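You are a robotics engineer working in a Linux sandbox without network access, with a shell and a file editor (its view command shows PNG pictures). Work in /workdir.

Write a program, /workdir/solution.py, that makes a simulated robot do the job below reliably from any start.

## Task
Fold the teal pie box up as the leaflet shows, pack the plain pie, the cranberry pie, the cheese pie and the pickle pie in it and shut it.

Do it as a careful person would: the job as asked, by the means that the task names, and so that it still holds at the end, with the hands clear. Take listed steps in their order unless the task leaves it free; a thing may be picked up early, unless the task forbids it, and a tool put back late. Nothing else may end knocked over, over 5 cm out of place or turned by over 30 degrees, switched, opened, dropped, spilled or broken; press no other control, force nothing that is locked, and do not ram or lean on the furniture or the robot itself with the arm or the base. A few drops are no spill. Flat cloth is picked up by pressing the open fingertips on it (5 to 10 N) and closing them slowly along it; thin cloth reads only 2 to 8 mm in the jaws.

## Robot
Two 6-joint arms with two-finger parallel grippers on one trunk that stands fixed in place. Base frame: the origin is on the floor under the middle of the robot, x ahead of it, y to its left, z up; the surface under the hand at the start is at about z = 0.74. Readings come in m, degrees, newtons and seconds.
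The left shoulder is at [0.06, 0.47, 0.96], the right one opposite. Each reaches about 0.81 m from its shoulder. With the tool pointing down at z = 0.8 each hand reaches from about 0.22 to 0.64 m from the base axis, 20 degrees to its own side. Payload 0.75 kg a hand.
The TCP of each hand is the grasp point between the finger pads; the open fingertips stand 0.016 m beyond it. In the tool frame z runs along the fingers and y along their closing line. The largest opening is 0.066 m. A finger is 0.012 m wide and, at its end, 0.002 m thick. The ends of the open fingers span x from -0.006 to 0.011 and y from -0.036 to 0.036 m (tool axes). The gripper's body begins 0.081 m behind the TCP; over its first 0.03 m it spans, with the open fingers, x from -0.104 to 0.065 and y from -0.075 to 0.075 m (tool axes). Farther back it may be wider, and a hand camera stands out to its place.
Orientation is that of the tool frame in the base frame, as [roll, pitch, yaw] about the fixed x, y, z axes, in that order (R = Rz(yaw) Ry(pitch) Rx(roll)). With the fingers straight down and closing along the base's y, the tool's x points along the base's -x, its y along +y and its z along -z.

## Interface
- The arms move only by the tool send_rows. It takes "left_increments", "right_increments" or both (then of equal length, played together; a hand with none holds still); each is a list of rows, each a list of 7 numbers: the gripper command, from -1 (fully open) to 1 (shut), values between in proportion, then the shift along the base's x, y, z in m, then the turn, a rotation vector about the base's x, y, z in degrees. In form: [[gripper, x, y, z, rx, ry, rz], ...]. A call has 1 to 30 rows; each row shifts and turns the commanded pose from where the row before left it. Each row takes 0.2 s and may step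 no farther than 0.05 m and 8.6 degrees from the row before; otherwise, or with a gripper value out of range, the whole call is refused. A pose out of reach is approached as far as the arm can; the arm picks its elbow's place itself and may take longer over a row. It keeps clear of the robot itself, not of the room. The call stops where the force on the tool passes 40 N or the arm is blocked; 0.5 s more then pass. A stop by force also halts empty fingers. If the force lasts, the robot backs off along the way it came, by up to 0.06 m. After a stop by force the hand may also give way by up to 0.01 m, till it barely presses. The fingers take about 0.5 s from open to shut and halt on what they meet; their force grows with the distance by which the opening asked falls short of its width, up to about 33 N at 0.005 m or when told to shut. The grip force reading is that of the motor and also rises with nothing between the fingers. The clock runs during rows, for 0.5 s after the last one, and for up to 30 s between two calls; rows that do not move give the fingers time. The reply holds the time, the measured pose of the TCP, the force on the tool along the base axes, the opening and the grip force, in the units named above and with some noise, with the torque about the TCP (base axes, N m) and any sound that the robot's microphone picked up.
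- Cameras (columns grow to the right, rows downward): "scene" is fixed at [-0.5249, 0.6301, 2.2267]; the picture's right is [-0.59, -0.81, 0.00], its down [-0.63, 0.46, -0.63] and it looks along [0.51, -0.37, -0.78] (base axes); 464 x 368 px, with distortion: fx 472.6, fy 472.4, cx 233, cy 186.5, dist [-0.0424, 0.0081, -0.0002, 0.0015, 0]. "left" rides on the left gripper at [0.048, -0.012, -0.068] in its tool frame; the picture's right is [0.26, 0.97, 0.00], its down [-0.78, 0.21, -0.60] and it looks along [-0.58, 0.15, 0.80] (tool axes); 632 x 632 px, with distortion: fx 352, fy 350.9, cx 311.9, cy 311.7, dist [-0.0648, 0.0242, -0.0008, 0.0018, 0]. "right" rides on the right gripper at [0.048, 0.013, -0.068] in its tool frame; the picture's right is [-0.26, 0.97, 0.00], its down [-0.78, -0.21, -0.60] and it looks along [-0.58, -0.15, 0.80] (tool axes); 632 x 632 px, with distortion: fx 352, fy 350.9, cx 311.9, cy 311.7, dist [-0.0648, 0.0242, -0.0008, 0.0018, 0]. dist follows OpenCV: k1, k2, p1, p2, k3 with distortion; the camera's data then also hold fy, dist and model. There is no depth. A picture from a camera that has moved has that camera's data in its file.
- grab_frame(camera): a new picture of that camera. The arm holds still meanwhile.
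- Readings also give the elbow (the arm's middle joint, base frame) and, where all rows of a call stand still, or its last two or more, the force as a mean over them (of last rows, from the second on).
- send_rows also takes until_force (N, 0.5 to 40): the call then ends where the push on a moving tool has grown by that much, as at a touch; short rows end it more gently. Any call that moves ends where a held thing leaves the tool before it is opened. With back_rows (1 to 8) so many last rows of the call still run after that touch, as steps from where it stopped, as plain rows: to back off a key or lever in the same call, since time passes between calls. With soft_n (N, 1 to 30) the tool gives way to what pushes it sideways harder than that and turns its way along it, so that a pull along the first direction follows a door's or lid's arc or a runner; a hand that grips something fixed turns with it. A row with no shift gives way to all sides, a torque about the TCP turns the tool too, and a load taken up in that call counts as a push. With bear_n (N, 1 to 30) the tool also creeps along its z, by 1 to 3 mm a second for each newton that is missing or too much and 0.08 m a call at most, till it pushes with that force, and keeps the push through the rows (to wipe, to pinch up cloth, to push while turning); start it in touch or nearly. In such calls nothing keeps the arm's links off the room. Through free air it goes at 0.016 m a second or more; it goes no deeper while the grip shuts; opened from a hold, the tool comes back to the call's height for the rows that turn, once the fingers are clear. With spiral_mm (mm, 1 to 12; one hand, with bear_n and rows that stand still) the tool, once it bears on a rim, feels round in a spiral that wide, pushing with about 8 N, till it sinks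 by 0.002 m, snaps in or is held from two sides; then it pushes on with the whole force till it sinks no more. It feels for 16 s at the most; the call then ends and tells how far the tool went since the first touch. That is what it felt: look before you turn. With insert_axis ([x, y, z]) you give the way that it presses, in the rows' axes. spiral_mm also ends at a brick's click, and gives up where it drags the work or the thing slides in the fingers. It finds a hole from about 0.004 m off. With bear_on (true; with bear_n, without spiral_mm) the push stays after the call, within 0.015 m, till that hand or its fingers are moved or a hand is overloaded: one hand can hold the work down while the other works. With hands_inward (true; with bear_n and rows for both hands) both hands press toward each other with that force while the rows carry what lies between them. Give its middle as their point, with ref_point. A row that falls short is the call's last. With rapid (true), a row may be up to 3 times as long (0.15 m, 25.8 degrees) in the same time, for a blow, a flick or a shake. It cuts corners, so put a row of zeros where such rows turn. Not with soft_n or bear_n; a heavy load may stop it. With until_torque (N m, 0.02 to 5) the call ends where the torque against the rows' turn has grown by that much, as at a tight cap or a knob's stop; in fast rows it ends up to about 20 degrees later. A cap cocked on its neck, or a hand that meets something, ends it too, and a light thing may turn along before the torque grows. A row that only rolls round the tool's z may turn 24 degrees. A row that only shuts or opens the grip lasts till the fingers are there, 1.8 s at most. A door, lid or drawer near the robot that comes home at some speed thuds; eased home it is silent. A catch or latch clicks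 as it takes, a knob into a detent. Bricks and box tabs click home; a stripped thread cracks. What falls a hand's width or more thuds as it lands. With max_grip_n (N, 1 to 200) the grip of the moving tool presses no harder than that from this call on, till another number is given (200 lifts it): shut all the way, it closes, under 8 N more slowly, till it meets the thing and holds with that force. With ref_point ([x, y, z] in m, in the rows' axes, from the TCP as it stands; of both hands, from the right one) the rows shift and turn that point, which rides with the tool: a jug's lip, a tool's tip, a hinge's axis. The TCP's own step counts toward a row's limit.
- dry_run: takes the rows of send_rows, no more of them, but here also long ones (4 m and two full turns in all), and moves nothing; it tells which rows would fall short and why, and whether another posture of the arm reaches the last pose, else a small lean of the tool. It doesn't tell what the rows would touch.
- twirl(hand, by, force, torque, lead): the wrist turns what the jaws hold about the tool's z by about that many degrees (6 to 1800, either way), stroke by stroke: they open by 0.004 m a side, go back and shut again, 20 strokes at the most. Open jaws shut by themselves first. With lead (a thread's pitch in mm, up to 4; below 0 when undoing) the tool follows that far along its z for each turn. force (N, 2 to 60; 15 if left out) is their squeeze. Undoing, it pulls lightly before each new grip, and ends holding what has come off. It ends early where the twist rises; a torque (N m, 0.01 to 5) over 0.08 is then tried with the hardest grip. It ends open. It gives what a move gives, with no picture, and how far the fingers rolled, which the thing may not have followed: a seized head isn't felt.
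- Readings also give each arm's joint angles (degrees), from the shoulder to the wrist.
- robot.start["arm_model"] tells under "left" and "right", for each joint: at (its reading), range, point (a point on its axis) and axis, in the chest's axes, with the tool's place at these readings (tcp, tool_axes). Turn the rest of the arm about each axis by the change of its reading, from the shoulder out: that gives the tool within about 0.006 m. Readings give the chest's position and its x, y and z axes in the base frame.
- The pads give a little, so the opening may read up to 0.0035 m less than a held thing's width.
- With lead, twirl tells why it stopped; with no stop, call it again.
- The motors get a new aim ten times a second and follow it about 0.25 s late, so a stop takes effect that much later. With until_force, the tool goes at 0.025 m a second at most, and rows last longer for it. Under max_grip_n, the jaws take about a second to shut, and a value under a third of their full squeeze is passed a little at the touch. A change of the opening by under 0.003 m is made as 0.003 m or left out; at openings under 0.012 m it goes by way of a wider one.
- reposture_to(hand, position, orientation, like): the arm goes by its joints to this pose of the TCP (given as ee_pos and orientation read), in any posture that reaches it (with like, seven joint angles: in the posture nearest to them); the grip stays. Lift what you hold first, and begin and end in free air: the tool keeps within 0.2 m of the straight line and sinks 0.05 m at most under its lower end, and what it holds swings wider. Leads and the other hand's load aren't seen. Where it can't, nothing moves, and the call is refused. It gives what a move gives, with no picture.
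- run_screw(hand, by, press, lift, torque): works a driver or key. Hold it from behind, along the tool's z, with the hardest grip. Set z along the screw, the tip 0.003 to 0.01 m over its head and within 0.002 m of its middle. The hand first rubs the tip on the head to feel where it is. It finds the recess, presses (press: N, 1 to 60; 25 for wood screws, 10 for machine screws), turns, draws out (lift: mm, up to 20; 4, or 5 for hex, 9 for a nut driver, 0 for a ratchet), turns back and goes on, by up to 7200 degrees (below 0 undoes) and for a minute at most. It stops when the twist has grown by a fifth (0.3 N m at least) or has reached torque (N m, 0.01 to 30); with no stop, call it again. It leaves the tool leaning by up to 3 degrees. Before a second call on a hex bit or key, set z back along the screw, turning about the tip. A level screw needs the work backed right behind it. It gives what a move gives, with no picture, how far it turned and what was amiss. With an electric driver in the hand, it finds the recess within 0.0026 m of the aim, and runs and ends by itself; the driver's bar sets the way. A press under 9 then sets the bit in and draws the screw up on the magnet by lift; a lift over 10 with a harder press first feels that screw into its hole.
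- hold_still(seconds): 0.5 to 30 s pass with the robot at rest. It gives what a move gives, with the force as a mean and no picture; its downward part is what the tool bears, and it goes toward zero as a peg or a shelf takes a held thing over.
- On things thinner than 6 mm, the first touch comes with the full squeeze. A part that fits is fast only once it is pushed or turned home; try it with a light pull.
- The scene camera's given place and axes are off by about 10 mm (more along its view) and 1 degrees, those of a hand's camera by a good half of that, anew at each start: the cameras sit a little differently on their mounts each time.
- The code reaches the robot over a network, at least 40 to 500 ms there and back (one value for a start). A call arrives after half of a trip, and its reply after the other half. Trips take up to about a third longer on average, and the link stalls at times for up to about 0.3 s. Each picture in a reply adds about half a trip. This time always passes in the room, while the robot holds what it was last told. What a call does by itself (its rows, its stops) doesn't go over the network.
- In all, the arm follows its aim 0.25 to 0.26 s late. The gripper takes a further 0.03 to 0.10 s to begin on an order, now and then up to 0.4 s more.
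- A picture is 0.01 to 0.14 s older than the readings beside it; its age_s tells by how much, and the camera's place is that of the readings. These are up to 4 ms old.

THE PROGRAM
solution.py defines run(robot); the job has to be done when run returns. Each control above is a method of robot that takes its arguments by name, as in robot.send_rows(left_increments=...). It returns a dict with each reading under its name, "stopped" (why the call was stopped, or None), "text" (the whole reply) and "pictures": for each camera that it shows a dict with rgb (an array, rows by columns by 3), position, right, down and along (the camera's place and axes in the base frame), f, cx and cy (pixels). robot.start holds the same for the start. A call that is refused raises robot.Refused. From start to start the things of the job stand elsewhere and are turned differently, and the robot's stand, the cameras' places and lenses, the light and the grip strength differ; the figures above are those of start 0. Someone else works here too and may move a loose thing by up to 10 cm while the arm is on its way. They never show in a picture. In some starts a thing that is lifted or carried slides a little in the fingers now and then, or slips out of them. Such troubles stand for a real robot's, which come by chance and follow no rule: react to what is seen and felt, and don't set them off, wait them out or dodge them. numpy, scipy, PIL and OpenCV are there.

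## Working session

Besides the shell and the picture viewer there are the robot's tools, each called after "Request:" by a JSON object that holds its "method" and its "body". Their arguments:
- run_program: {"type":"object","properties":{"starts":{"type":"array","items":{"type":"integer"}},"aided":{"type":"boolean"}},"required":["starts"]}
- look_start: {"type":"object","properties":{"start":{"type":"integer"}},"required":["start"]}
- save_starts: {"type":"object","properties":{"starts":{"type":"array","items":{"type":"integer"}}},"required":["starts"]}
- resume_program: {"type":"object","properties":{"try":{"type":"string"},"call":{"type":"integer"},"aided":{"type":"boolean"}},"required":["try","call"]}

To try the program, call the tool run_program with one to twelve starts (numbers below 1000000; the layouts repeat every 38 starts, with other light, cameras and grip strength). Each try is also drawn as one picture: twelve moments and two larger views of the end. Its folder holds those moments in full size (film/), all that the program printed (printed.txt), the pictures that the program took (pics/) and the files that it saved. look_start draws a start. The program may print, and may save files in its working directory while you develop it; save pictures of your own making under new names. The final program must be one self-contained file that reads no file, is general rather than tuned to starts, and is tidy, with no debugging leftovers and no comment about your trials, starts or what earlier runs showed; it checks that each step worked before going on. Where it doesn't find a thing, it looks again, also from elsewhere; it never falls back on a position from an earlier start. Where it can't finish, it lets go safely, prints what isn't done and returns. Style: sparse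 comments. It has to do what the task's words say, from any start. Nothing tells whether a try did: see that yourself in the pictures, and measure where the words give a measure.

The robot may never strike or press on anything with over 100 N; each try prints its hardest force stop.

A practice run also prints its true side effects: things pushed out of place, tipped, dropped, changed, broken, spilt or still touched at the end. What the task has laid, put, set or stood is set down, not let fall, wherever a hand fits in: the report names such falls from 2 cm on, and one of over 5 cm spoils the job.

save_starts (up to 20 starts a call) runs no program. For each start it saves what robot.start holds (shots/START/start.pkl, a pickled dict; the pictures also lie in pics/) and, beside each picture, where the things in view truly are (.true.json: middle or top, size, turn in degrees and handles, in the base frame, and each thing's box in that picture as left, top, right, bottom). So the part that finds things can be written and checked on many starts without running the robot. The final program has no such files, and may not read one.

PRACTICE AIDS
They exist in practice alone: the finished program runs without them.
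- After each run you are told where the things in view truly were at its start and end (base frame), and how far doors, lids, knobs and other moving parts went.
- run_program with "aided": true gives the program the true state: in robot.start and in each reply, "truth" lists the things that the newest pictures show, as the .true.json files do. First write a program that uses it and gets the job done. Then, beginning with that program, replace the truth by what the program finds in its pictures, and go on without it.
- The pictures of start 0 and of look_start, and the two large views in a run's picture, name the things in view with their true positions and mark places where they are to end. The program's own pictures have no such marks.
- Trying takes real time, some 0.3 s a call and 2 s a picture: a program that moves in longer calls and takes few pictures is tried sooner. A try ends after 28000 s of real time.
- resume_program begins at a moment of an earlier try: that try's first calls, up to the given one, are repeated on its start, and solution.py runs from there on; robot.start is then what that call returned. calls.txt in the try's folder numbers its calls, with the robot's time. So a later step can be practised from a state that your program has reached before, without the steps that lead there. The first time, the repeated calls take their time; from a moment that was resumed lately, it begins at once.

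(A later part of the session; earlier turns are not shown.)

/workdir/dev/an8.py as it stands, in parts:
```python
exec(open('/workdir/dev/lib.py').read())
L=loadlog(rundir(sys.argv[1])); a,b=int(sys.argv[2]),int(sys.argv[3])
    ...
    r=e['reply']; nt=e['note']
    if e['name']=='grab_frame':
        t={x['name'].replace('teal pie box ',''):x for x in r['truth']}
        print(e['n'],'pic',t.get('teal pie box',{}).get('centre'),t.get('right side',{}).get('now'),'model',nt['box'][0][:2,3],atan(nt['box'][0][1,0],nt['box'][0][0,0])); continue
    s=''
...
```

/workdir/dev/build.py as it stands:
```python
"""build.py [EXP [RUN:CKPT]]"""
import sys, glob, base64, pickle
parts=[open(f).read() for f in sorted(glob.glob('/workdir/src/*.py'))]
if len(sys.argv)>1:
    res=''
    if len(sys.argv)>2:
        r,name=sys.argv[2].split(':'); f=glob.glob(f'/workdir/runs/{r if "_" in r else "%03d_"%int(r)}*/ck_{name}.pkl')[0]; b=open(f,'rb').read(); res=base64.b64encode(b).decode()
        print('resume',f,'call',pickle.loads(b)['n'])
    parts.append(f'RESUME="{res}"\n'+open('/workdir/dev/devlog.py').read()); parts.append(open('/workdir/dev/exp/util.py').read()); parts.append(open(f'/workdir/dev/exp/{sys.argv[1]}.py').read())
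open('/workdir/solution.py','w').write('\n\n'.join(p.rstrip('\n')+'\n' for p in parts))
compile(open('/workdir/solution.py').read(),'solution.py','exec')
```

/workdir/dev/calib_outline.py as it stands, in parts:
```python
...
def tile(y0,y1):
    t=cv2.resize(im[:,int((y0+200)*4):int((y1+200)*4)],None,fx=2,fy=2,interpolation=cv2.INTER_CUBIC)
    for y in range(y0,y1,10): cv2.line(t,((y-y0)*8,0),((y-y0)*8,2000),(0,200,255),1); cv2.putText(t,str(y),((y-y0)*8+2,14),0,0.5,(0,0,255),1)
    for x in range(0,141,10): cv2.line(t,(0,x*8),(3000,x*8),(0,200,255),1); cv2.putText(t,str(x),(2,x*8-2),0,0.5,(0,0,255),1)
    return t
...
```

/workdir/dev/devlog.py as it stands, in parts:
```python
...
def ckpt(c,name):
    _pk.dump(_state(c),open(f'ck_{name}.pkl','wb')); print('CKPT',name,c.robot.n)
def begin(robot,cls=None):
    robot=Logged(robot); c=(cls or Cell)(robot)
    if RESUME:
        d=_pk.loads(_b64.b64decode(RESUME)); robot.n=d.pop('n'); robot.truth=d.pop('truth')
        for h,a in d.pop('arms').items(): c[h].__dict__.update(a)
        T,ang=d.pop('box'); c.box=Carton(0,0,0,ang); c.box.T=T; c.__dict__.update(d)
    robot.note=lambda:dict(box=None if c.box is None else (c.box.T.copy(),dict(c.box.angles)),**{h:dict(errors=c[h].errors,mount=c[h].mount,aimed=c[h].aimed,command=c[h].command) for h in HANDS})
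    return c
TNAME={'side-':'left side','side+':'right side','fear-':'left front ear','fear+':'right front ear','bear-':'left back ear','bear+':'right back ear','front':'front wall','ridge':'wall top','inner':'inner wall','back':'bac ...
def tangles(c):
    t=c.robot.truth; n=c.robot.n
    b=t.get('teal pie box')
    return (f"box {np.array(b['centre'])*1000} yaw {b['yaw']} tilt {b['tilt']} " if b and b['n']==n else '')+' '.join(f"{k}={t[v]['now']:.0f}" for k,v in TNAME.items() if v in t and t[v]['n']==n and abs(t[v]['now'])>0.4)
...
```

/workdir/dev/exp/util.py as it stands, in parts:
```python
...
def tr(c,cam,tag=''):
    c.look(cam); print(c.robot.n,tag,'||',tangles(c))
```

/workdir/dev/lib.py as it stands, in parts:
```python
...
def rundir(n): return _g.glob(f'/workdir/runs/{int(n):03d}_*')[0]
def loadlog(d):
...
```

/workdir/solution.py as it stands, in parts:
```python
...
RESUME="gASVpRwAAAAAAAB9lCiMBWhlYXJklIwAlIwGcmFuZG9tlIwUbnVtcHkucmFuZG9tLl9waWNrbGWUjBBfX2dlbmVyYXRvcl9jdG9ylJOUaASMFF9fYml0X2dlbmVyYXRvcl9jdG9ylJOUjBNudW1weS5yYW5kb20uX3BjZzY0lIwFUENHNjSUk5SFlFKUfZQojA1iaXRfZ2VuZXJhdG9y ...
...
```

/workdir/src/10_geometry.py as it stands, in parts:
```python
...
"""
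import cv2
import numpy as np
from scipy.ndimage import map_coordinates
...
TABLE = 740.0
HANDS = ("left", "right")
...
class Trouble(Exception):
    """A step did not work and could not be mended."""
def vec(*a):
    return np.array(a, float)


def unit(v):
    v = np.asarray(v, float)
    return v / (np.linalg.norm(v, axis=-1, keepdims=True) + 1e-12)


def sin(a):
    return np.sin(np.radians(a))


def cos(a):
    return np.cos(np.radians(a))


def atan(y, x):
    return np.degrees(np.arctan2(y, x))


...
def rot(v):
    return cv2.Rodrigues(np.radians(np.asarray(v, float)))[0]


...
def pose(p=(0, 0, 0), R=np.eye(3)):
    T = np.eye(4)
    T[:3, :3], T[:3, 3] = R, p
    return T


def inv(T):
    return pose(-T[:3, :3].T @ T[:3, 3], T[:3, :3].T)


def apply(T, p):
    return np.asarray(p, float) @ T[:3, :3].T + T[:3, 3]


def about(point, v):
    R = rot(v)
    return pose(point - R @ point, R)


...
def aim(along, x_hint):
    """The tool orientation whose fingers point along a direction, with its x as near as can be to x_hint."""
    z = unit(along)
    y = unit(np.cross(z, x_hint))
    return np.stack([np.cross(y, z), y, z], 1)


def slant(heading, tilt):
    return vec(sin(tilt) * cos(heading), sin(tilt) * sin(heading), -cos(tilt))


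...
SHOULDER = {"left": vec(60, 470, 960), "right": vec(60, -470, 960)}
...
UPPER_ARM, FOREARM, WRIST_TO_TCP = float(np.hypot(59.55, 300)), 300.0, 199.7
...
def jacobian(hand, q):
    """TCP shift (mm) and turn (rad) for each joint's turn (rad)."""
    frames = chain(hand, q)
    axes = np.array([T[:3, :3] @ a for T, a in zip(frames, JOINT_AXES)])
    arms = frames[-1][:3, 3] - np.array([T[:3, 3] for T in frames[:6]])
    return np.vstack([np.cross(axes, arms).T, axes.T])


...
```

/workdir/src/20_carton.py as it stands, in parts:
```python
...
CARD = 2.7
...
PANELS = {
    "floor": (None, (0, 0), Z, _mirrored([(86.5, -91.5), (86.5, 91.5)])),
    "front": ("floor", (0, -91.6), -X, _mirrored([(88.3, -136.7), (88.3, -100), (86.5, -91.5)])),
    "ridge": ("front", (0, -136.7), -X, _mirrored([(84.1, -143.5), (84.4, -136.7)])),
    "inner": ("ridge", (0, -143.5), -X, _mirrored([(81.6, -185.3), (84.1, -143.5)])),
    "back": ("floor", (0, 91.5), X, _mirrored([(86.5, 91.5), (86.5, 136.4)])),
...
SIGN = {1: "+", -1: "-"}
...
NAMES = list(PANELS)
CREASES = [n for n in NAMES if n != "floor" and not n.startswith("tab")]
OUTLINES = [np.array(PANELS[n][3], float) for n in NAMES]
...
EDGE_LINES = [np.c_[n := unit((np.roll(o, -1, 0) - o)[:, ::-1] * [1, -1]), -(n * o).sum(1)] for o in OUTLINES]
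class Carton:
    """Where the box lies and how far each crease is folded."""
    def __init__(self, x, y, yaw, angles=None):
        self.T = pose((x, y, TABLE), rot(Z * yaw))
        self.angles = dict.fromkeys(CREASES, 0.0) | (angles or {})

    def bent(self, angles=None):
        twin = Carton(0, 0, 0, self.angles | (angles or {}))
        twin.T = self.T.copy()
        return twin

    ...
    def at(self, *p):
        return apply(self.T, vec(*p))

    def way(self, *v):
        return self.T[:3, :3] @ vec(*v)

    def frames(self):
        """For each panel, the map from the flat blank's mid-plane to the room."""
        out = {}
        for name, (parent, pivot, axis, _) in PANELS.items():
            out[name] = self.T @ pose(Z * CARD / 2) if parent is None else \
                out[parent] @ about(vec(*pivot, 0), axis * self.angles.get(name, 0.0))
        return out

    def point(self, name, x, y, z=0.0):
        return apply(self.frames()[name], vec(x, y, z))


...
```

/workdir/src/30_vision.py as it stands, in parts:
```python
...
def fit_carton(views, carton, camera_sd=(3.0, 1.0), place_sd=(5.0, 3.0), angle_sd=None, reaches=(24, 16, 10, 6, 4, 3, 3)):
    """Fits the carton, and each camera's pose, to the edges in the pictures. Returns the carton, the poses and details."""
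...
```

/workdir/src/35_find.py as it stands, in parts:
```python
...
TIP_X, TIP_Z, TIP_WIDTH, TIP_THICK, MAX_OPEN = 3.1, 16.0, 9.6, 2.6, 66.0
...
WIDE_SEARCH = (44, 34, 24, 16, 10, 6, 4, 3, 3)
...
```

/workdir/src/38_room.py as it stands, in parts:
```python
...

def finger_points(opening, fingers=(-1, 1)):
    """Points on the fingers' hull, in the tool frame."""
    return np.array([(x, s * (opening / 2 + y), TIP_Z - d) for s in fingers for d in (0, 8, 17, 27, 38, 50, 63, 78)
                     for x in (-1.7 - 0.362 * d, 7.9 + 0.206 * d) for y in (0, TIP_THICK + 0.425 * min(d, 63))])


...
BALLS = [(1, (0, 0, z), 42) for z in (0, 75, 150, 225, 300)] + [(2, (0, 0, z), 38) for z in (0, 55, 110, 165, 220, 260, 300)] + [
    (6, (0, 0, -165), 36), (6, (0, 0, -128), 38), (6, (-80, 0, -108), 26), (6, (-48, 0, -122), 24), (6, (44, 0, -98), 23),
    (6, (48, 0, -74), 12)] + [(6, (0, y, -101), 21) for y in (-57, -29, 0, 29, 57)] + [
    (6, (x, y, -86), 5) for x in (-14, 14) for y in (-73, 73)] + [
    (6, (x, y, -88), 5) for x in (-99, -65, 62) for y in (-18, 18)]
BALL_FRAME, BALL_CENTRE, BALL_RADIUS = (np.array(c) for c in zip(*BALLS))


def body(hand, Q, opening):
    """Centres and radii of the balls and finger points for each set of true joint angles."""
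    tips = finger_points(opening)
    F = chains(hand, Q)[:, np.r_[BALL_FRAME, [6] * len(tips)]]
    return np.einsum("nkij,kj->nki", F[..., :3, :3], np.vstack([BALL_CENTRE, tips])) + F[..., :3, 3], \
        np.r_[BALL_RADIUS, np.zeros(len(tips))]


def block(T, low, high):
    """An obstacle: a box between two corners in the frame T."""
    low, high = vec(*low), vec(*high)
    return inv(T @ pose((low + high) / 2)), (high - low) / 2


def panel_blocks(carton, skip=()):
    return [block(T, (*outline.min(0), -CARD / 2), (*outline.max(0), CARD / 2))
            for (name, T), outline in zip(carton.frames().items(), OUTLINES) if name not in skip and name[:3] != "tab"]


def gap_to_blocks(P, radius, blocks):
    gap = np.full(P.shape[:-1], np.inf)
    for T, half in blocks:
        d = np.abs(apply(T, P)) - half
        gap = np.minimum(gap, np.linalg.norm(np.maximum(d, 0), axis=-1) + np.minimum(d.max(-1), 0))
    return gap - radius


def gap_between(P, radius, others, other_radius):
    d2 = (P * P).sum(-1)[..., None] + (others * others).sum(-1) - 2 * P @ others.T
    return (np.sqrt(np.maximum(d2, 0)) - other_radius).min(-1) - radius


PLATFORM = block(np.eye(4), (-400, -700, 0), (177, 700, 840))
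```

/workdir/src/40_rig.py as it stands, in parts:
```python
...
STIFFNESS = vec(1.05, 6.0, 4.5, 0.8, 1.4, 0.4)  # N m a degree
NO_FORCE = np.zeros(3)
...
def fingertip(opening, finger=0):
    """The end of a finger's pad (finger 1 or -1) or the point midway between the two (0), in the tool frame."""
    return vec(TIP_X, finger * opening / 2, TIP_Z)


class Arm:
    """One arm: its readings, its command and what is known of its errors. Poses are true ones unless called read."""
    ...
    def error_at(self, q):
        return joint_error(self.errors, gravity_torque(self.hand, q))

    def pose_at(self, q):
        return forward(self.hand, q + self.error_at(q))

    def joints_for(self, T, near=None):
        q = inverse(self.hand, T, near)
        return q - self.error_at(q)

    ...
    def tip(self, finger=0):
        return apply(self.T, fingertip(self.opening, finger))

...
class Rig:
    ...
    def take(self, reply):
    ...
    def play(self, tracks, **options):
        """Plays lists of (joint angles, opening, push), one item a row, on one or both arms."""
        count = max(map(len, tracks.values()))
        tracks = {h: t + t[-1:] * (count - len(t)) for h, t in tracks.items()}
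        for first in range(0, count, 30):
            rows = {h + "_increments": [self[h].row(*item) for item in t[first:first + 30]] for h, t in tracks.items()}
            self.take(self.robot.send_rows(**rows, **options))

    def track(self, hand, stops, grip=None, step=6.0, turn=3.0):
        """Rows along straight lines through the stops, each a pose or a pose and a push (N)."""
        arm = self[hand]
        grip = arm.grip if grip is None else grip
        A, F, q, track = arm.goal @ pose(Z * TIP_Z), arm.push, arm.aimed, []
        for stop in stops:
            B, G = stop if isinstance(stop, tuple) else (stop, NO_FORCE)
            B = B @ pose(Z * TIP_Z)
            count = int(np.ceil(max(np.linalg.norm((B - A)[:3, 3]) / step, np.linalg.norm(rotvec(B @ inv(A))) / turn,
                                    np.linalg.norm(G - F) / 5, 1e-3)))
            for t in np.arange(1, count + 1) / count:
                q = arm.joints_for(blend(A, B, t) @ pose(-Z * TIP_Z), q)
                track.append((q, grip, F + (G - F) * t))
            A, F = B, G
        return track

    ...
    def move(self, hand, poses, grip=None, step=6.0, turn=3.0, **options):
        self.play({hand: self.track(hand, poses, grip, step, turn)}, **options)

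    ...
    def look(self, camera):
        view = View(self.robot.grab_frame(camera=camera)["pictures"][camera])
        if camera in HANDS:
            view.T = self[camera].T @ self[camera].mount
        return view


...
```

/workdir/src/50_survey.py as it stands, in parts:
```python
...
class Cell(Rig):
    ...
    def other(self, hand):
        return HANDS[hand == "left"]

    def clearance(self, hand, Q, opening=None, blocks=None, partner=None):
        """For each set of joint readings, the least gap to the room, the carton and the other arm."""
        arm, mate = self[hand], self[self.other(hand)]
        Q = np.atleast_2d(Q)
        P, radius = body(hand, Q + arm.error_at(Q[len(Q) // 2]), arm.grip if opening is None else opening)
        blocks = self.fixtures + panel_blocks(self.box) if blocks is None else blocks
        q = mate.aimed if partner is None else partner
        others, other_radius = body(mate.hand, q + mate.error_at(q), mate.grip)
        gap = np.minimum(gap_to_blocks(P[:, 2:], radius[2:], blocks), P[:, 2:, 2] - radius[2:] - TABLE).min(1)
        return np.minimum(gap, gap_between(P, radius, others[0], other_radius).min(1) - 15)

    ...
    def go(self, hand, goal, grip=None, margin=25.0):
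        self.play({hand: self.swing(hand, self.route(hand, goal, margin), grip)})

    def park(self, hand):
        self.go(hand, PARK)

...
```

```bash
cd /workdir && cat > dev/an9.py <<'E'
exec(open('/workdir/dev/lib.py').read())
L=loadlog(rundir(20))
for e,p in zip(L,L[1:]):
    if e['n']<52 or e['name']=='grab_frame' or p['name']!='grab_frame': continue
    r=e['reply']; nt=e['note']; h='left'
    t={x['name'].replace('teal pie box ',''):x for x in p['reply']['truth']}
    A=Arm(h,r); A.errors=nt[h]['errors']
    b=t['teal pie box']; B=inv(Carton(b['centre'][0]*1000,b['centre'][1]*1000+1.5,b['yaw']).T)
    dq=nt[h]['aimed']-A.joints
    J=jacobian(h,A.joints); tip=A.tip(1 if (B[:3,:3]@A.T[:3,1])[0]>0 else -1); Jv=J[:3]+np.cross(J[3:].T,tip-A.T[:3,3]).T
    w=1/(STIFFNESS*vec(.1,.25,.2,.1,.1,.1))
    F=np.linalg.lstsq(Jv.T/1000*w[:,None],STIFFNESS*dq*w,rcond=None)[0]; F=B[:3,:3]@F; P=apply(B,tip)-[86.5,0,1.35]
    print(e['n'],t['right side']['now'],'dq',dq,'F',F.round(1),'P',P.round(1),'M',round((P[0]*F[2]-P[2]*F[0])/1000,3))
E
python3 dev/an9.py; python3 - <<'E'
import json,glob
for s in range(38):
    T={}
    for cam in ['left','scene','right']:
        for t in json.load(open(f'/workdir/shots/{s}/pics/000_{cam}.true.json'))['things']: T[t['name']]=t
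    b=T['teal pie box']; tr=T.get('pie tray',{}); l=T.get('pie box leaflet',{})
    print(s,[round(v*1000) for v in b['centre'][:2]],round(b['yaw']),'tray',[round(v*1000) for v in tr.get('centre',[])[:2]],tr.get('yaw'),'leaf',l.get('centre'),l.get('size'),l.get('yaw'),l.get('tilt'))
E
```

```text
52 16.6 dq [ 0.05  0.31 -0.41  0.03  0.49 -0.14] F [-2.6  1.8  2.2] P [41.  18.5  8.3] M 0.112
54 54.7 dq [-0.42  0.19 -0.07  0.14  0.64 -0.2 ] F [-3.8  1.7  1.7] P [25.6 18.2 33. ] M 0.169
56 64.9 dq [-0.55  0.05  0.21  0.03  0.37 -0.09] F [-2.3  0.4  0.7] P [18.4 19.2 36.6] M 0.096
58 35.0 dq [-0.47  0.43 -0.51  0.03  0.3  -0.29] F [-1.7  0.2  0.2] P [35.6 17.1 19.3] M 0.041
60 76.3 dq [-0.55  0.11 -0.05  0.27  0.57 -0.39] F [-3.6  1.4  0.6] P [10.1 17.4 37.7] M 0.142
62 37.8 dq [-0.19  0.28 -0.54  0.02  0.47 -0.08] F [-2.5  1.3  1.9] P [34. 15. 17.] M 0.106
64 37.8 dq [-0.14  0.1  -0.25 -0.01  0.43 -0.19] F [-2.3  1.4  1.8] P [34.4 14.3 16.7] M 0.101
67 77.4 dq [-0.41  0.59 -0.71  0.29  0.68 -0.41] F [-3.9  2.   1.3] P [ 8.5 16.3 39.1] M 0.161
69 44.7 dq [-0.05  0.14 -0.26 -0.05 -0.02 -0.06] F [ 0.2 -0.2 -0. ] P [33.2 13.9 17.1] M -0.005
71 89.6 dq [-0.3   0.24 -0.18  0.63  0.75 -0.8 ] F [-4.8  3.   0.2] P [ 1.7 14.2 38.2] M 0.184
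73 48.2 dq [ 0.01  0.43 -0.68 -0.01  0.39 -0.38] F [-1.9  1.4  1.6] P [31.5 12.7 21.4] M 0.092
75 101.2 dq [-0.42  0.38  0.12  0.6   0.28 -0.84] F [-2.4  0.9 -2.8] P [-5.5 14.5 38.3] M 0.107
77 53.9 dq [ 0.03  0.51 -1.1   0.22  0.68 -0.53] F [-3.6  2.7  2.2] P [25.3 12.9 27.3] M 0.154
79 107.9 dq [-0.55  0.83  0.18  0.74  0.4  -0.58] F [-3.2  1.2 -2.8] P [-9.6 14.7 37.8] M 0.149
81 61.7 dq [-0.08  0.48 -0.97  0.09  0.7  -0.25] F [-3.6  2.5  3. ] P [20.6 14.4 32.3] M 0.177
83 60.3 dq [-0.11  0.29 -0.62  0.05  0.65 -0.31] F [-3.4  2.3  2.8] P [20.8 14.1 32.2] M 0.168
86 110.3 dq [-0.63  0.99 -0.46  0.82  0.6  -0.98] F [-4.2  1.9 -2.4] P [-10.   15.2  36.3] M 0.177
88 64.9 dq [ 0.07  0.7  -1.13 -0.02  0.6  -0.33] F [-2.7  2.3  3. ] P [19.3 11.7 33.5] M 0.148
90 121.3 dq [-0.63  1.27 -0.32  0.88  0.15 -1.11] F [-2.   0.1 -5.9] P [-15.6  14.5  33.5] M 0.158
92 72.7 dq [-0.07  0.37 -0.95  0.2   0.56 -0.6 ] F [-2.9  2.2  1.6] P [11.9 12.7 35. ] M 0.121
94 134.9 dq [-0.67  1.06 -0.17  0.86  0.51 -1.02] F [-3.9  1.6 -3.3] P [-17.4  14.9  23.9] M 0.151
96 85.2 dq [-0.23  0.56 -1.28  0.23  0.89 -0.49] F [-4.6  3.1  3.2] P [ 4.4 15.  35.9] M 0.179
98 136.7 dq [-1.02  1.24  0.04  1.46  0.18 -1.56] F [-3.4  0.3 -9.1] P [-15.4  15.1  20.8] M 0.212
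100 96.7 dq [-0.46  0.48 -1.24  0.3   0.81 -0.64] F [-4.4  2.4  2. ] P [-2.  17.  34.7] M 0.147
0 [440, 121] 34 tray [390, -284] 179.0 leaf None None None None
1 [443, 139] 9 tray [412, -225] -111.0 leaf None None None None
2 [469, 39] 8 tray [388, -266] 157.0 leaf None None None None
3 [469, 91] -16 tray [470, -351] -48.0 leaf None None None None
4 [390, 180] -23 tray [446, -207] -125.0 leaf None None None None
5 [388, 124] -15 tray [426, -291] 65.0 leaf None None None None
6 [478, 69] -24 tray [502, -293] -122.0 leaf None None None None
7 [349, 91] -19 tray [350, -292] 152.0 leaf None None None None
8 [273, 69] 31 tray [321, -339] 171.0 leaf None None None None
9 [398, 137] 20 tray [437, -227] 102.0 leaf None None None None
10 [394, 150] 37 tray [364, -284] -13.0 leaf None None None None
11 [319, 141] 11 tray [339, -207] 144.0 leaf None None None None
12 [431, 66] 9 tray [383, -299] -92.0 leaf None None None None
13 [326, 171] -14 tray [442, -197] 119.0 leaf None None None None
14 [433, 189] 14 tray [415, -203] 91.0 leaf None None None None
15 [429, 93] -25 tray [315, -245] -173.0 leaf None None None None
16 [362, 138] -20 tray [281, -202] -8.0 leaf None None None None
17 [479, 143] 9 tray [370, -190] 137.0 leaf None None None None
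18 [410, 76] -2 tray [484, -227] 26.0 leaf None None None None
19 [414, 127] 4 tray [351, -254] -18.0 leaf None None None None
20 [405, 61] -8 tray [364, -283] 100.0 leaf None None None None
21 [444, 159] 9 tray [411, -219] -128.0 leaf None None None None
22 [369, 179] 159 tray [319, -312] -51.0 leaf None None None None
23 [359, 158] 16 tray [433, -205] 125.0 leaf None None None None
24 [322, 184] -7 tray [369, -144] 100.0 leaf None None None None
25 [403, 220] -159 tray [353, -245] -171.0 leaf None None None None
26 [387, 136] 164 tray [292, -352] -8.0 leaf None None None None
27 [365, 60] -12 tray [415, -309] 100.0 leaf None None None None
28 [324, 228] -5 tray [453, -200] -123.0 leaf None None None None
29 [406, 131] 27 tray [430, -289] 76.0 leaf None None None None
30 [370, 1] -29 tray [344, -343] -174.0 leaf None None None None
31 [501, 212] 13 tray [] None leaf None None None None
32 [290, 67] 1 tray [] None leaf None None None None
33 [369, 134] -17 tray [315, -302] 136.0 leaf None None None None
34 [321, 171] 25 tray [] None leaf [0.595, 0.165, 0.873] [0.42, 0.193, 0.265] -86.0 0
35 [374, 159] 24 tray [463, -286] 12.0 leaf None None None None
36 [440, 125] 28 tray [464, -260] -34.0 leaf None None None None
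37 [455, 35] -4 tray [433, -285] 91.0 leaf None None None None
```

```bash
cd /workdir
python3 - <<'E'
import re
p='/workdir/src/38_room.py'; s=open(p).read()
s=s.replace('''def finger_points(opening, fingers=(-1, 1)):
    """Points on the fingers' hull, in the tool frame."""
    return np.array([(x, s * (opening / 2 + y), TIP_Z - d) for s in fingers for d in (0, 8, 17, 27, 38, 50, 63, 78)
                     for x in (-1.7 - 0.362 * d, 7.9 + 0.206 * d) for y in (0, TIP_THICK + 0.425 * min(d, 63))])
''','''def inverses(hand, T):
    """Joint angles for many TCP poses at once."""
    w = T[..., :3, 3] - WRIST_TO_TCP * T[..., :3, 2] - SHOULDER[hand]
    bend = np.degrees(np.arccos(np.clip(((w * w).sum(-1) - UPPER_ARM ** 2 - FOREARM ** 2) / (2 * UPPER_ARM * FOREARM), -1, 1)))
    q1, q3 = atan(w[..., 1], w[..., 0]), bend + atan(59.55, 300)
    q2 = atan(np.hypot(w[..., 0], w[..., 1]), w[..., 2]) - atan(FOREARM * sin(bend), UPPER_ARM + FOREARM * cos(bend)) - atan(59.55, 300)
    forearm = Rotation.from_euler("ZY", np.stack([q1, q2 + q3], -1).reshape(-1, 2), degrees=True).as_matrix()
    W = forearm.reshape(*q1.shape, 3, 3).swapaxes(-1, -2) @ T[..., :3, :3]
    return np.stack([q1, q2, q3, atan(W[..., 1, 2], W[..., 0, 2]), atan(np.hypot(W[..., 0, 2], W[..., 1, 2]), W[..., 2, 2]),
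                     atan(W[..., 2, 1], -W[..., 2, 0])], -1)


def poses(p, R):
    T = np.zeros((*np.broadcast_shapes(p.shape[:-1], R.shape[:-2]), 4, 4))
    T[..., :3, :3], T[..., :3, 3], T[..., 3, 3] = R, p, 1
    return T


def ease(Q):
    """Degrees left before a joint limit, the stretched elbow or the straight wrist."""
    return np.minimum(Q - vec(-175, -104, 24, -110, 15, -170), vec(175, 70, 178, 110, 126, 170) - Q).min(-1)


def finger_hull(depths):
    return np.array([(x, y, TIP_Z - d) for d in depths for x in (-1.7 - 0.362 * d, 7.9 + 0.206 * d)
                     for y in (0, TIP_THICK + 0.425 * min(d, 63))])


HULL, FINE_HULL = finger_hull((0, 5, 11, 17, 24, 32, 41, 51, 63, 78)), finger_hull(np.arange(0, 60, 0.7))


def finger_points(opening, fingers=(-1, 1), hull=HULL):
    """Points on the fingers' edges, in the tool frame."""
    return np.vstack([(hull + Y * opening / 2) * [1, s, 1] for s in fingers])
''')
open(p,'w').write(s)
E
cat > src/60_stroke.py <<'E'
# ---------------------------------------------------------------- planning strokes

Stop = namedtuple("Stop", "T opening push box")  # the tool's pose, its opening, the force it gives and the carton's shape
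ORIENTATIONS = np.array([aim(slant(heading, tilt), vec(cos(spin), sin(spin), 0)) for tilt in range(0, 57, 7)
                         for heading in np.linspace(0, 360, 1 + int(45 * sin(tilt)), endpoint=False)
                         for spin in range(0, 360, 12)])
HOLDS = np.array([rot(Z * spin) @ rot(Y * tilt) @ aim(-Z, X) for spin in range(0, 360, 15) for tilt in range(-48, 49, 8)])
HOLD_FORCE = 20.0


def standing(R, opening, finger, p):
    """The tool's pose with the lowest point of a finger (or of both, for 0) at p."""
    points = finger_points(opening, (finger,) if finger else (-1, 1)) @ R.T
    t = R @ fingertip(opening, finger)
    return pose(p - vec(t[0], t[1], points[:, 2].min()), R)


def touching(box, name, u, v, R, opening, finger, gap=0.0):
    """The tool's pose with a fingertip over the point (u, v) of a panel, so that the finger just meets its outer face."""
    F = box.frames()[name]
    T = pose(apply(F, vec(u, v, 0)) - R @ fingertip(opening, finger), R)
    P = apply(inv(F) @ T, finger_points(opening, (finger,) if finger else (-1, 1), FINE_HULL))
    lines = EDGE_LINES[NAMES.index(name)]
    over = (P[:, :2] @ lines[:, :2].T + lines[:, 2] < 0.3).all(1)
    return pose(-F[:3, 2] * (P[over, 2].max(initial=0) + CARD / 2 + gap)) @ T


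def shifted(T, d):
    return pose(d) @ T


class Planner(Cell):
    """Chooses how the hands stand for a stroke, and plays it."""

    def __init__(self, robot):
        super().__init__(robot)
        self.holding = {}

    def reachable(self, hand, points, cost, opening=0.0, finger=0, orientations=ORIENTATIONS):
        """(cost, orientation) for those tool orientations with which a fingertip gets to all the points."""
        R = orientations[np.isfinite(cost)]
        Q = inverses(hand, poses(np.array(points)[:, None] - R @ fingertip(opening, finger), R))
        room = ease(Q - self[hand].errors[:6]).min(0)
        cost = cost[np.isfinite(cost)] + 6 / np.maximum(room, 1)
        return [(k, r) for k, r, m in zip(cost, R, room) if m > 2]

    def joints_along(self, hand, stops):
        Q = inverses(hand, np.array([s.T for s in stops]))
        smooth = np.abs(np.diff(Q, axis=0)).max(initial=0) < 90
        return Q if smooth and ease(Q - self[hand].error_at(Q[len(Q) // 2])).min() > 2 else None

    def room_along(self, hand, Q, stops, touched):
        """The least gap, beyond what is needed, between the arm and all that it is not to touch on its way."""
        least, n = np.inf, len(BALLS)
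        for q, stop in zip(Q, stops):
            P, radius = (a[..., 2:, :] if a.ndim > 1 else a[2:] for a in body(hand, q, stop.opening))
            P, n = P[0], len(BALLS) - 2
            least = min(least, gap_to_blocks(P, radius, self.fixtures).min() - 7, (P[:n, 2] - radius[:n]).min() - TABLE - 6,
                        gap_to_blocks(P[:n], radius[:n], panel_blocks(stop.box)).min() - 5,
                        gap_to_blocks(P[n:], 0, panel_blocks(stop.box, touched)).min() - 3)
            if least < 0:
                break
        return least

    def hold_options(self, hand, spots):
        """Ways to press a panel on the table with both open fingertips, best first, as (cost, pose in the box frame)."""
        options = []
        for k, spot in spots:
            cost = k + 0.3 * (1 + HOLDS[:, 2, 2])
            options += [(c, inv(self.box.T) @ standing(R, MAX_OPEN, 0, self.box.at(*spot, CARD))) for c, R in self.reachable(
                hand, [self.box.at(*spot, CARD), self.box.at(*spot, 40)], cost, MAX_OPEN, 0, HOLDS)]
        options.sort(key=lambda o: o[0])
        now = self.holding.get(hand)
        if now is not None and any(np.linalg.norm(apply(now, fingertip(0))[:2] - spot) < 6 for _, spot in spots):
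            options.insert(0, (0, now))
        return options

    def choose(self, hand, options, touched, spots=None, tries=120):
        """The best stroke that fits, and a place for the other hand to hold the carton meanwhile."""
        mate = self.other(hand)
        holds = self.hold_options(mate, spots) if spots else []
        if spots and not holds:
            return None
        if holds:
            held = np.array([self.box.T @ T for _, T in holds])
            bodies, radius = body(mate, inverses(mate, held), MAX_OPEN)
            n = len(BALLS)
            fits = (gap_to_blocks(bodies[:, 2:], radius[2:], self.fixtures).min(1) > 8) & \
                   ((bodies[:, :n, 2] - radius[:n]).min(1) > TABLE + 8)
        plans = []
        for cost, make in sorted(options, key=lambda o: o[0])[:tries]:
            if len(plans) >= 5 or plans and cost > min(p[0] for p in plans):
                break
            stops = make()
            Q = self.joints_along(hand, stops)
            room = -1 if Q is None else self.room_along(hand, Q, stops, touched)
            if room < 0:
                continue
            cost += 2 / (room + 2)
            if not holds:
                plans.append((cost, hand, make, None))
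                continue
            swept = [body(hand, q, s.opening) for q, s in zip(Q, stops)]
            P, r = np.vstack([p[0, COARSE] for p, _ in swept]), np.concatenate([r[COARSE] for _, r in swept])
            shapes = [s.box for s in stops[::3] + stops[-1:]]
            raised = [b for box in shapes for b in panel_blocks(box, box.lying())]
            index = np.flatnonzero(fits)
            for chunk in np.array_split(index, len(index) // 25 + 1):
                chunk = chunk[gap_between(bodies[chunk][:, COARSE], radius[COARSE], P, r).min(1, initial=np.inf) > 22]
                chunk = chunk[gap_to_blocks(bodies[chunk], radius, raised).min(1, initial=np.inf) > 8]
                if len(chunk):
                    plans.append((cost + holds[chunk[0]][0], hand, make, holds[chunk[0]][1]))
                    break
        return min(plans, key=lambda p: p[0], default=None)

    def let_go(self, hand):
        if self.holding.pop(hand, None) is not None:
            self.move(hand, [self[hand].T, shifted(self[hand].T, Z * 12), shifted(self[hand].T, Z * 35)], step=8)

    def arrange(self, goals):
        """Brings one or both hands to (pose, opening) through free air, getting the other arm out of the way if need be."""
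        joints = {h: self[h].joints_for(T) for h, (T, _) in goals.items()}
        order = list(goals)
        if len(order) == 2 and self.clearance(order[0], joints[order[0]], blocks=[])[0] < 25:
            order.reverse()
        for hand in order:
            mate = self.other(hand)
            if mate not in self.holding and self.clearance(hand, joints[hand], blocks=[], table=False)[0] < 4:
                self.park(mate)
            self.go(hand, joints[hand], goals[hand][1], margin=20)

    def take_up(self, plan):
        """Sets the holding hand down and brings the working hand to the start of its stroke."""
        _, hand, make, hold = plan
        mate, first = self.other(hand), make()[0]
        self.let_go(hand)
        if hold is None or hold is not self.holding.get(mate):
            self.let_go(mate)
        if hold is not None and mate not in self.holding:
            T = self.box.T @ hold
            self.arrange({mate: (shifted(T, Z * 35), MAX_OPEN), hand: (first.T, first.opening)})
            self.move(mate, [shifted(T, Z * 8), T, (T, -Z * HOLD_FORCE)], step=6)
            self.holding[mate] = hold
        else:
            self.arrange({hand: (first.T, first.opening)})

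    def stroke(self, hand, stops, step=5.0, turn=3.0, **options):
        """Plays the stops, while a holding hand pushes back."""
        track, start = [], None
        for stop in stops:
            track += self.track(hand, [(stop.T, stop.push)], stop.opening, step, turn, start)
            start = track[-1]
        tracks, mate = {hand: track}, self[self.other(hand)]
        if mate.hand in self.holding:
            tracks[mate.hand] = [(mate.aimed, mate.grip, -Z * HOLD_FORCE - 0.6 * push * [1, 1, 0]) for _, _, push in track]
        self.play(tracks, **options)
E
python3 - <<'E'
p='/workdir/src/40_rig.py'; s=open(p).read()
s=s.replace('''    def track(self, hand, stops, grip=None, step=6.0, turn=3.0):''','''    def track(self, hand, stops, grip=None, step=6.0, turn=3.0, start=None):''')
s=s.replace('''        A, F, q, track = arm.goal @ pose(Z * TIP_Z), arm.push, arm.aimed, []
''','''        q, _, F = start or (arm.aimed, grip, arm.push)
        A, track = arm.pose_at(q) @ pose(Z * TIP_Z), []
''')
open(p,'w').write(s)
p='/workdir/src/50_survey.py'; s=open(p).read()
s=s.replace("blocks=None, partner=None):","blocks=None, partner=None, table=True):")
s=s.replace("P[:, 2:, 2] - radius[2:] - TABLE).min(1)","P[:, 2:, 2] - radius[2:] - table * TABLE).min(1)")
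open(p,'w').write(s)
p='/workdir/src/38_room.py'; s=open(p).read()
s=s.replace("\n\ndef body(","COARSE = np.r_[3:len(BALLS), len(BALLS) + np.flatnonzero(np.tile(np.isin(TIP_Z - HULL[:, 2], (0, 24, 51, 78)), 2))]\n\n\ndef body(",1).replace("zip(*BALLS))\nCOARSE","zip(*BALLS))\nCOARSE")
open(p,'w').write(s)
p='/workdir/src/10_geometry.py'; s=open(p).read()
s=s.replace("import cv2\n","from collections import namedtuple\n\nimport cv2\n")
open(p,'w').write(s)
p='/workdir/src/20_carton.py'; s=open(p).read()
s=s.replace('''        self.angles = dict.fromkeys(CREASES, 0.0) | (angles or {})
''','''        self.angles = dict.fromkeys(CREASES, 0.0) | (angles or {})
        self.shape = None
''')
s=s.replace('''        out = {}
        for name, (parent, pivot, axis, _) in PANELS.items():
            out[name] = self.T @ pose(Z * CARD / 2) if parent is None else \\
                out[parent] @ about(vec(*pivot, 0), axis * self.angles.get(name, 0.0))
        return out
''','''        if self.shape is None:
            self.shape = {}
            for name, (parent, pivot, axis, _) in PANELS.items():
                self.shape[name] = pose(Z * CARD / 2) if parent is None else \\
                    self.shape[parent] @ about(vec(*pivot, 0), axis * self.angles.get(name, 0.0))
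        return {name: self.T @ T for name, T in self.shape.items()}

    def lying(self):
        """The panels that lie on the table."""
        return [name for (name, T), outline in zip(self.frames().items(), OUTLINES)
                if (outline @ T[2, :2] + T[2, 3]).max() < TABLE + 9]
''')
open(p,'w').write(s)
E
grep -n "COARSE" -B2 -A3 src/38_room.py | head -20
```

```text
58-    (6, (x, y, -88), 5) for x in (-99, -65, 62) for y in (-18, 18)]
59-BALL_FRAME, BALL_CENTRE, BALL_RADIUS = (np.array(c) for c in zip(*BALLS))
60:COARSE = np.r_[3:len(BALLS), len(BALLS) + np.flatnonzero(np.tile(np.isin(TIP_Z - HULL[:, 2], (0, 24, 51, 78)), 2))]
61-
62-
63-def body(hand, Q, opening):
```

```bash
cd /workdir && cat > src/70_fold.py <<'E'
# ---------------------------------------------------------------- folding

CREASE_TORQUE = 0.85  # N mm for each mm of crease
SPRING_BACK = 35.0
HOOK_OPENING = 44.0

# A free edge by which a crease is folded: the panel it belongs to, places along it, the way to the crease, where to hold.
Edge = namedtuple("Edge", "crease panel places inward spots")


def side_edge(s):
    return Edge("side" + SIGN[s], "side" + SIGN[s], [(s * 131.85, y) for y in (-65, -30, 0, 30, 65)], vec(-s, 0, 0),
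                lambda x, y: [(abs(dx - 25) / 60 + abs(dy) / 25, vec(-s * dx, y + dy)) for dx in (0, 25, 50) for dy in (-25, 0, 25)
                              if abs(y + dy) < 70])


FRONT_EDGE = Edge("front", "inner", [(x, -185.3) for x in (-18, 0, 18)], Y,
                  lambda x, y: [(abs(dx) / 40 + abs(v - 40) / 200, vec(x + dx, v)) for dx in (-25, 0) for v in (10, 50, 90, 125)])


def pad_cost(box, inward, finger):
    """How well each tool orientation turns a finger's pad to an edge, leaning back from it like a spatula."""
    pad = -finger * ORIENTATIONS[:, :, 1]
    lean = np.degrees(np.arcsin(pad[:, 2]))
    askew = np.degrees(np.arccos(np.clip(unit(pad[:, :2]) @ box.way(*inward)[:2], -1, 1)))
    roll = np.degrees(np.arcsin(np.abs(ORIENTATIONS[:, 2, 0])))
    return np.where((lean > 16) & (lean < 38) & (askew < 26), ((lean - 27) / 14) ** 2 + (askew / 22) ** 2 + (roll / 45) ** 2, np.inf)


def crease_force(box, crease, p, length):
    """The force at p that keeps a crease yielding."""
    F = box.frames()[crease]
    axis = F[:3, :3] @ PANELS[crease][2]
    way = np.cross(axis, p - apply(F, vec(*PANELS[crease][1], 0)))
    return way * CREASE_TORQUE * length / (way @ way)


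def nip_stops(box, edge, place, R, finger, top, preload):
    """A fingertip presses on the cut edge of a flat panel and takes it up by friction."""
    inward, start = box.way(*edge.inward), box.angles[edge.crease]
    p = box.point(edge.panel, *place) * [1, 1, 0] + Z * TABLE

    def stop(p, push=NO_FORCE, shape=box):
        return Stop(standing(R, HOOK_OPENING, finger, p), HOOK_OPENING, push, shape)

    stops = [stop(p - inward * 11 + Z * 32), stop(p - inward * 7), stop(p - inward * 7, -Z * 3), stop(p, inward - Z * 2),
             stop(p, inward * preload - Z * 2)]
    for angle in np.linspace(0, top, 7)[1:]:
        shape = box.bent({edge.crease: angle})
        p = shape.point(edge.panel, *place, -CARD / 2)
        along = shape.frames()[edge.panel][:3, :3] @ edge.inward
        stops.append(stop(p, along * preload + crease_force(shape, edge.crease, p, 176) * min(angle / 35, 0.7), shape))
    return stops + [stop(p, NO_FORCE, shape), stop(p - inward * 22, NO_FORCE, box), stop(p - inward * 22 + Z * 15, NO_FORCE, box)]


def hooked(box, edge, place, R, finger, gap=0.0, depth=13.0):
    """The tool's pose with a finger reaching round a panel's free edge to its outer face."""
    F = box.frames()[edge.panel][:3, :3]
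    pad = -finger * R[:, 1]
    share = pad @ F[:, 2] if pad @ F @ edge.inward > 0 else 1.0
    for d in np.arange(depth, -1, -1.0):
        u, v = place + edge.inward[:2] * d * share
        T = touching(box, edge.panel, u, v, R, HOOK_OPENING, finger)
        if apply(T, finger_points(HOOK_OPENING))[:, 2].min() > TABLE + 0.5:
            break
    return shifted(T, -box.way(*edge.inward) * gap)


def hook_stops(box, edge, place, R, finger, peak):
    """A finger gets under a panel that stands ajar and folds it to the peak angle. The last four stops let it go."""
    start = box.angles[edge.crease]
    first = hooked(box, edge, place, R, finger, 7)
    stops = [Stop(shifted(first, Z * 32), HOOK_OPENING, NO_FORCE, box), Stop(first, HOOK_OPENING, NO_FORCE, box)]
    for angle in np.linspace(start, peak, int((peak - start) / 10) + 2):
        shape = box.bent({edge.crease: angle})
        T = hooked(shape, edge, place, R, finger)
        force = crease_force(shape, edge.crease, apply(T, fingertip(HOOK_OPENING, finger)), 176)
        stops.append(Stop(T, HOOK_OPENING, force * min((angle - start) / 30, 1), shape))
    rest = max(peak - SPRING_BACK - 22, 10)
    for angle, share in ((peak - (peak - rest) / 3, 0.5), ((peak + 2 * rest) / 3, 0), (rest, 0)):
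        shape = box.bent({edge.crease: angle})
        stops.append(Stop(hooked(shape, edge, place, R, finger, 5 * (angle == rest)), HOOK_OPENING, stops[-1].push * share, shape))
    return stops + [Stop(shifted(stops[-1].T, Z * 40 - box.way(*edge.inward) * 4), HOOK_OPENING, NO_FORCE, shape)]


class Folder(Planner):
    def plan_edge(self, edge, stops, angles, **how):
        """The best plan, over hands, fingers and places, for a stroke on a free edge."""
        plans = []
        for hand in HANDS:
            for place in edge.places:
                points = [self.box.bent({edge.crease: a}).point(edge.panel, *place) for a in angles]
                options = [(cost, lambda R=inv(self.box.T)[:3, :3] @ R, finger=finger, place=place:
                            stops(self.box, edge, place, self.box.T[:3, :3] @ R, finger, **how))
                           for finger in (1, -1)
                           for cost, R in self.reachable(hand, points, pad_cost(self.box, edge.inward, finger), HOOK_OPENING, finger)]
                if options:
                    plans.append((min(o[0] for o in options), hand, options, place))
        best = None
        for least, hand, options, place in sorted(plans, key=lambda p: p[0]):
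            if best is None or least < best[0]:
                plan = self.choose(hand, options, [edge.panel], edge.spots(*place), 40)
                best = plan if plan and (best is None or plan[0] < best[0]) else best
        if best is None:
            raise Trouble(f"no way to reach the {edge.crease} panel")
        return best

    def nip(self, edge, top, preload):
        plan = self.plan_edge(edge, nip_stops, (0, top), top=top, preload=preload)
        self.take_up(plan)
        self.observe(plan[1])
        self.stroke(plan[1], plan[2](), step=3.5)
        self.observe(plan[1])

    def hook(self, edge, peak, seconds):
        plan = self.plan_edge(edge, hook_stops, (self.box.angles[edge.crease], 60, peak), peak=peak)
        self.take_up(plan)
        self.observe(plan[1])
        stops = plan[2]()
        self.stroke(plan[1], stops[:-4])
        self.pause(plan[1], seconds)
        self.stroke(plan[1], stops[-4:], step=7)
        self.observe(plan[1])

    def pause(self, hand, seconds):
        if seconds:
            self.take(self.robot.hold_still(seconds=seconds))
E
cat > dev/exp/util.py <<'E'
import time as _t
def lagof(c,h): return inv(c.box.T)[:3,:3]@apply(c[h].goal-c[h].T,Z*TIP_Z)
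class Dev(Folder):
    def observe(c,hand,*a,**k):
        v=c.look(hand); t=c.robot.truth
        ang={k:t[n]['now'] for k,n in TNAME.items() if n in t and t[n]['n']==c.robot.n}
        b,(T,),info=fit_carton([v],c.box.bent(ang),(1.0,0.2),(8.0,4.0),None,reaches=WIDE_SEARCH[1:])
        print(c.robot.n,' see',hand[0],b.T[:2,3],round(b.yaw,1),f"{info['hits']}/{info['found']}",'||',tangles(c))
        c.box=b if info['hits']>40 else c.box.bent(ang)
    def pause(c,hand,seconds):
        tr(c,hand,f'  peak lag {lagof(c,hand)}'); super().pause(hand,seconds)
    def take_up(c,plan):
        cost,hand,make,hold=plan; s=make(); B=inv(c.box.T); T=B@s[1].T; Q=c.joints_along(hand,s)
        print(f'PLAN {cost:.2f} {hand} at {T[:3,3].round()} z {(T[:3,2]*100).round()} y {(T[:3,1]*100).round()} ease {ease(Q).min():.0f}', '' if hold is None else f'hold {hold[:2,3].round()} z {(hold[:3,2]*100).round()} y {(hold[:2,1]*100).round()}', f'cpu {_t.process_time():.0f}')
        super().take_up(plan)
def tr(c,cam,tag=''):
    c.look(cam); print(c.robot.n,tag,'||',tangles(c))
def start27(robot,cls=None):
    c=begin(robot,cls or Dev)
    if len(c.fixtures)==1:
        c.fixtures=[PLATFORM,block(pose((415,-309,TABLE),rot(Z*100)),(-95,-95,0),(95,95,8)),block(pose((415,-309,TABLE),rot(Z*100)),(-72,-72,0),(72,72,37)),
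                    block(pose((560,60,TABLE),rot(Z*-8)@rot(Y*35)),(0,-220,0),(50,220,320))]
    return c
E
cat > dev/exp/e2.py <<'E'
def run(robot):
    c=start27(robot); e=side_edge(1)
    for k in range(4):
        c.nip(e,15 if c.box.angles['side+']<1.5 else 38,6)
        if c.box.angles['side+']>8: break
    ckpt(c,'nip')
    for peak,sec in ((90,0),(90,3),(90,15),(90,30),(125,0),(125,10),(125,30)):
        print('FOLD',peak,sec); c.hook(e,peak,sec)
    c.robot.hold_still(seconds=30); tr(c,'left','later')
    ckpt(c,'done')
E
cat > dev/off.py <<'E'
"""offline planning test: loads a checkpoint without a robot"""
exec(open('/workdir/dev/lib.py').read())
import base64,time
def offline(ck,start=27):
    global RESUME
    r,name=ck.split(':'); RESUME=base64.b64encode(open(_g.glob(f'/workdir/runs/{r if "_" in r else "%03d_"%int(r)}*/ck_{name}.pkl')[0],'rb').read()).decode()
    exec(open('/workdir/dev/devlog.py').read(),globals()); exec(open('/workdir/dev/exp/util.py').read(),globals())
    class R: start=pickle.load(open(f'/workdir/shots/27/start.pkl','rb')); Refused=Exception
    os.chdir('/tmp'); return start27(R())
def desc(c,plan):
    if plan is None: return print('no plan')
    cost,hand,make,hold=plan[:4]; s=make(); B=inv(c.box.T); T=B@s[1].T; Q=c.joints_along(hand,s)
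    print(f'PLAN {cost:.2f} {hand} at {T[:3,3].round()} z {(T[:3,2]*100).round()} y {(T[:3,1]*100).round()} ease {ease(Q).min():.0f}', '' if hold is None else f'hold {hold[:2,3].round()} z {(hold[:3,2]*100).round()} y {(hold[:2,1]*100).round()}')
E
cat > /tmp/t.py <<'E'
exec(open('/workdir/dev/off.py').read())
c=offline('11:survey'); print(len(ORIENTATIONS))
for s in (1,-1):
    e=side_edge(s)
    t=time.time(); desc(c,c.plan_edge(e,nip_stops,(0,38),top=38,preload=6)); print(time.time()-t)
    c.box=c.box.bent({e.crease:12})
    t=time.time(); p=c.plan_edge(e,hook_stops,(12,60,130),peak=130); desc(c,p); print(time.time()-t)
    c.box=c.box.bent({e.crease:90})
for s in p[2](): print(apply(inv(c.box.T)@s.T,fingertip(44,1)).round(1),apply(inv(c.box.T)@s.T,fingertip(44,-1)).round(1),s.push.round(1),round(s.box.angles['side-']))
E
python3 /tmp/t.py
```

```text
5580
PLAN 1.44 right at [123. -73.  24.] z [-30.  49. -82.] y [ 91. -11. -40.] ease 10 hold [-26. -65.] z [ 26.  -9. -96.] y [32. 95.]
0.7170460224151611
PLAN 1.65 right at [122. -40.  25.] z [-29.  60. -74.] y [ 89. -11. -44.] ease 7 hold [-32. -31.] z [ 27.   5. -96.] y [ 20. -98.]
2.514322280883789Traceback (most recent call last):
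  File "/tmp/t.py", line 5, in <module>
    t=time.time(); desc(c,c.plan_edge(e,nip_stops,(0,38),top=38,preload=6)); print(time.time()-t)
                          ~~~~~~~~~~~^^^^^^^^^^^^^^^^^^^^^^^^^^^^^^^^^^^^^
  File "/workdir/src/70_fold.py", line 105, in plan_edge
    raise Trouble(f"no way to reach the {edge.crease} panel")
Trouble: no way to reach the side- panel
```

```bash
cd /workdir && python3 dev/build.py e2 11:survey
```

```text
resume /workdir/runs/011_start27/ck_survey.pkl call 28
```

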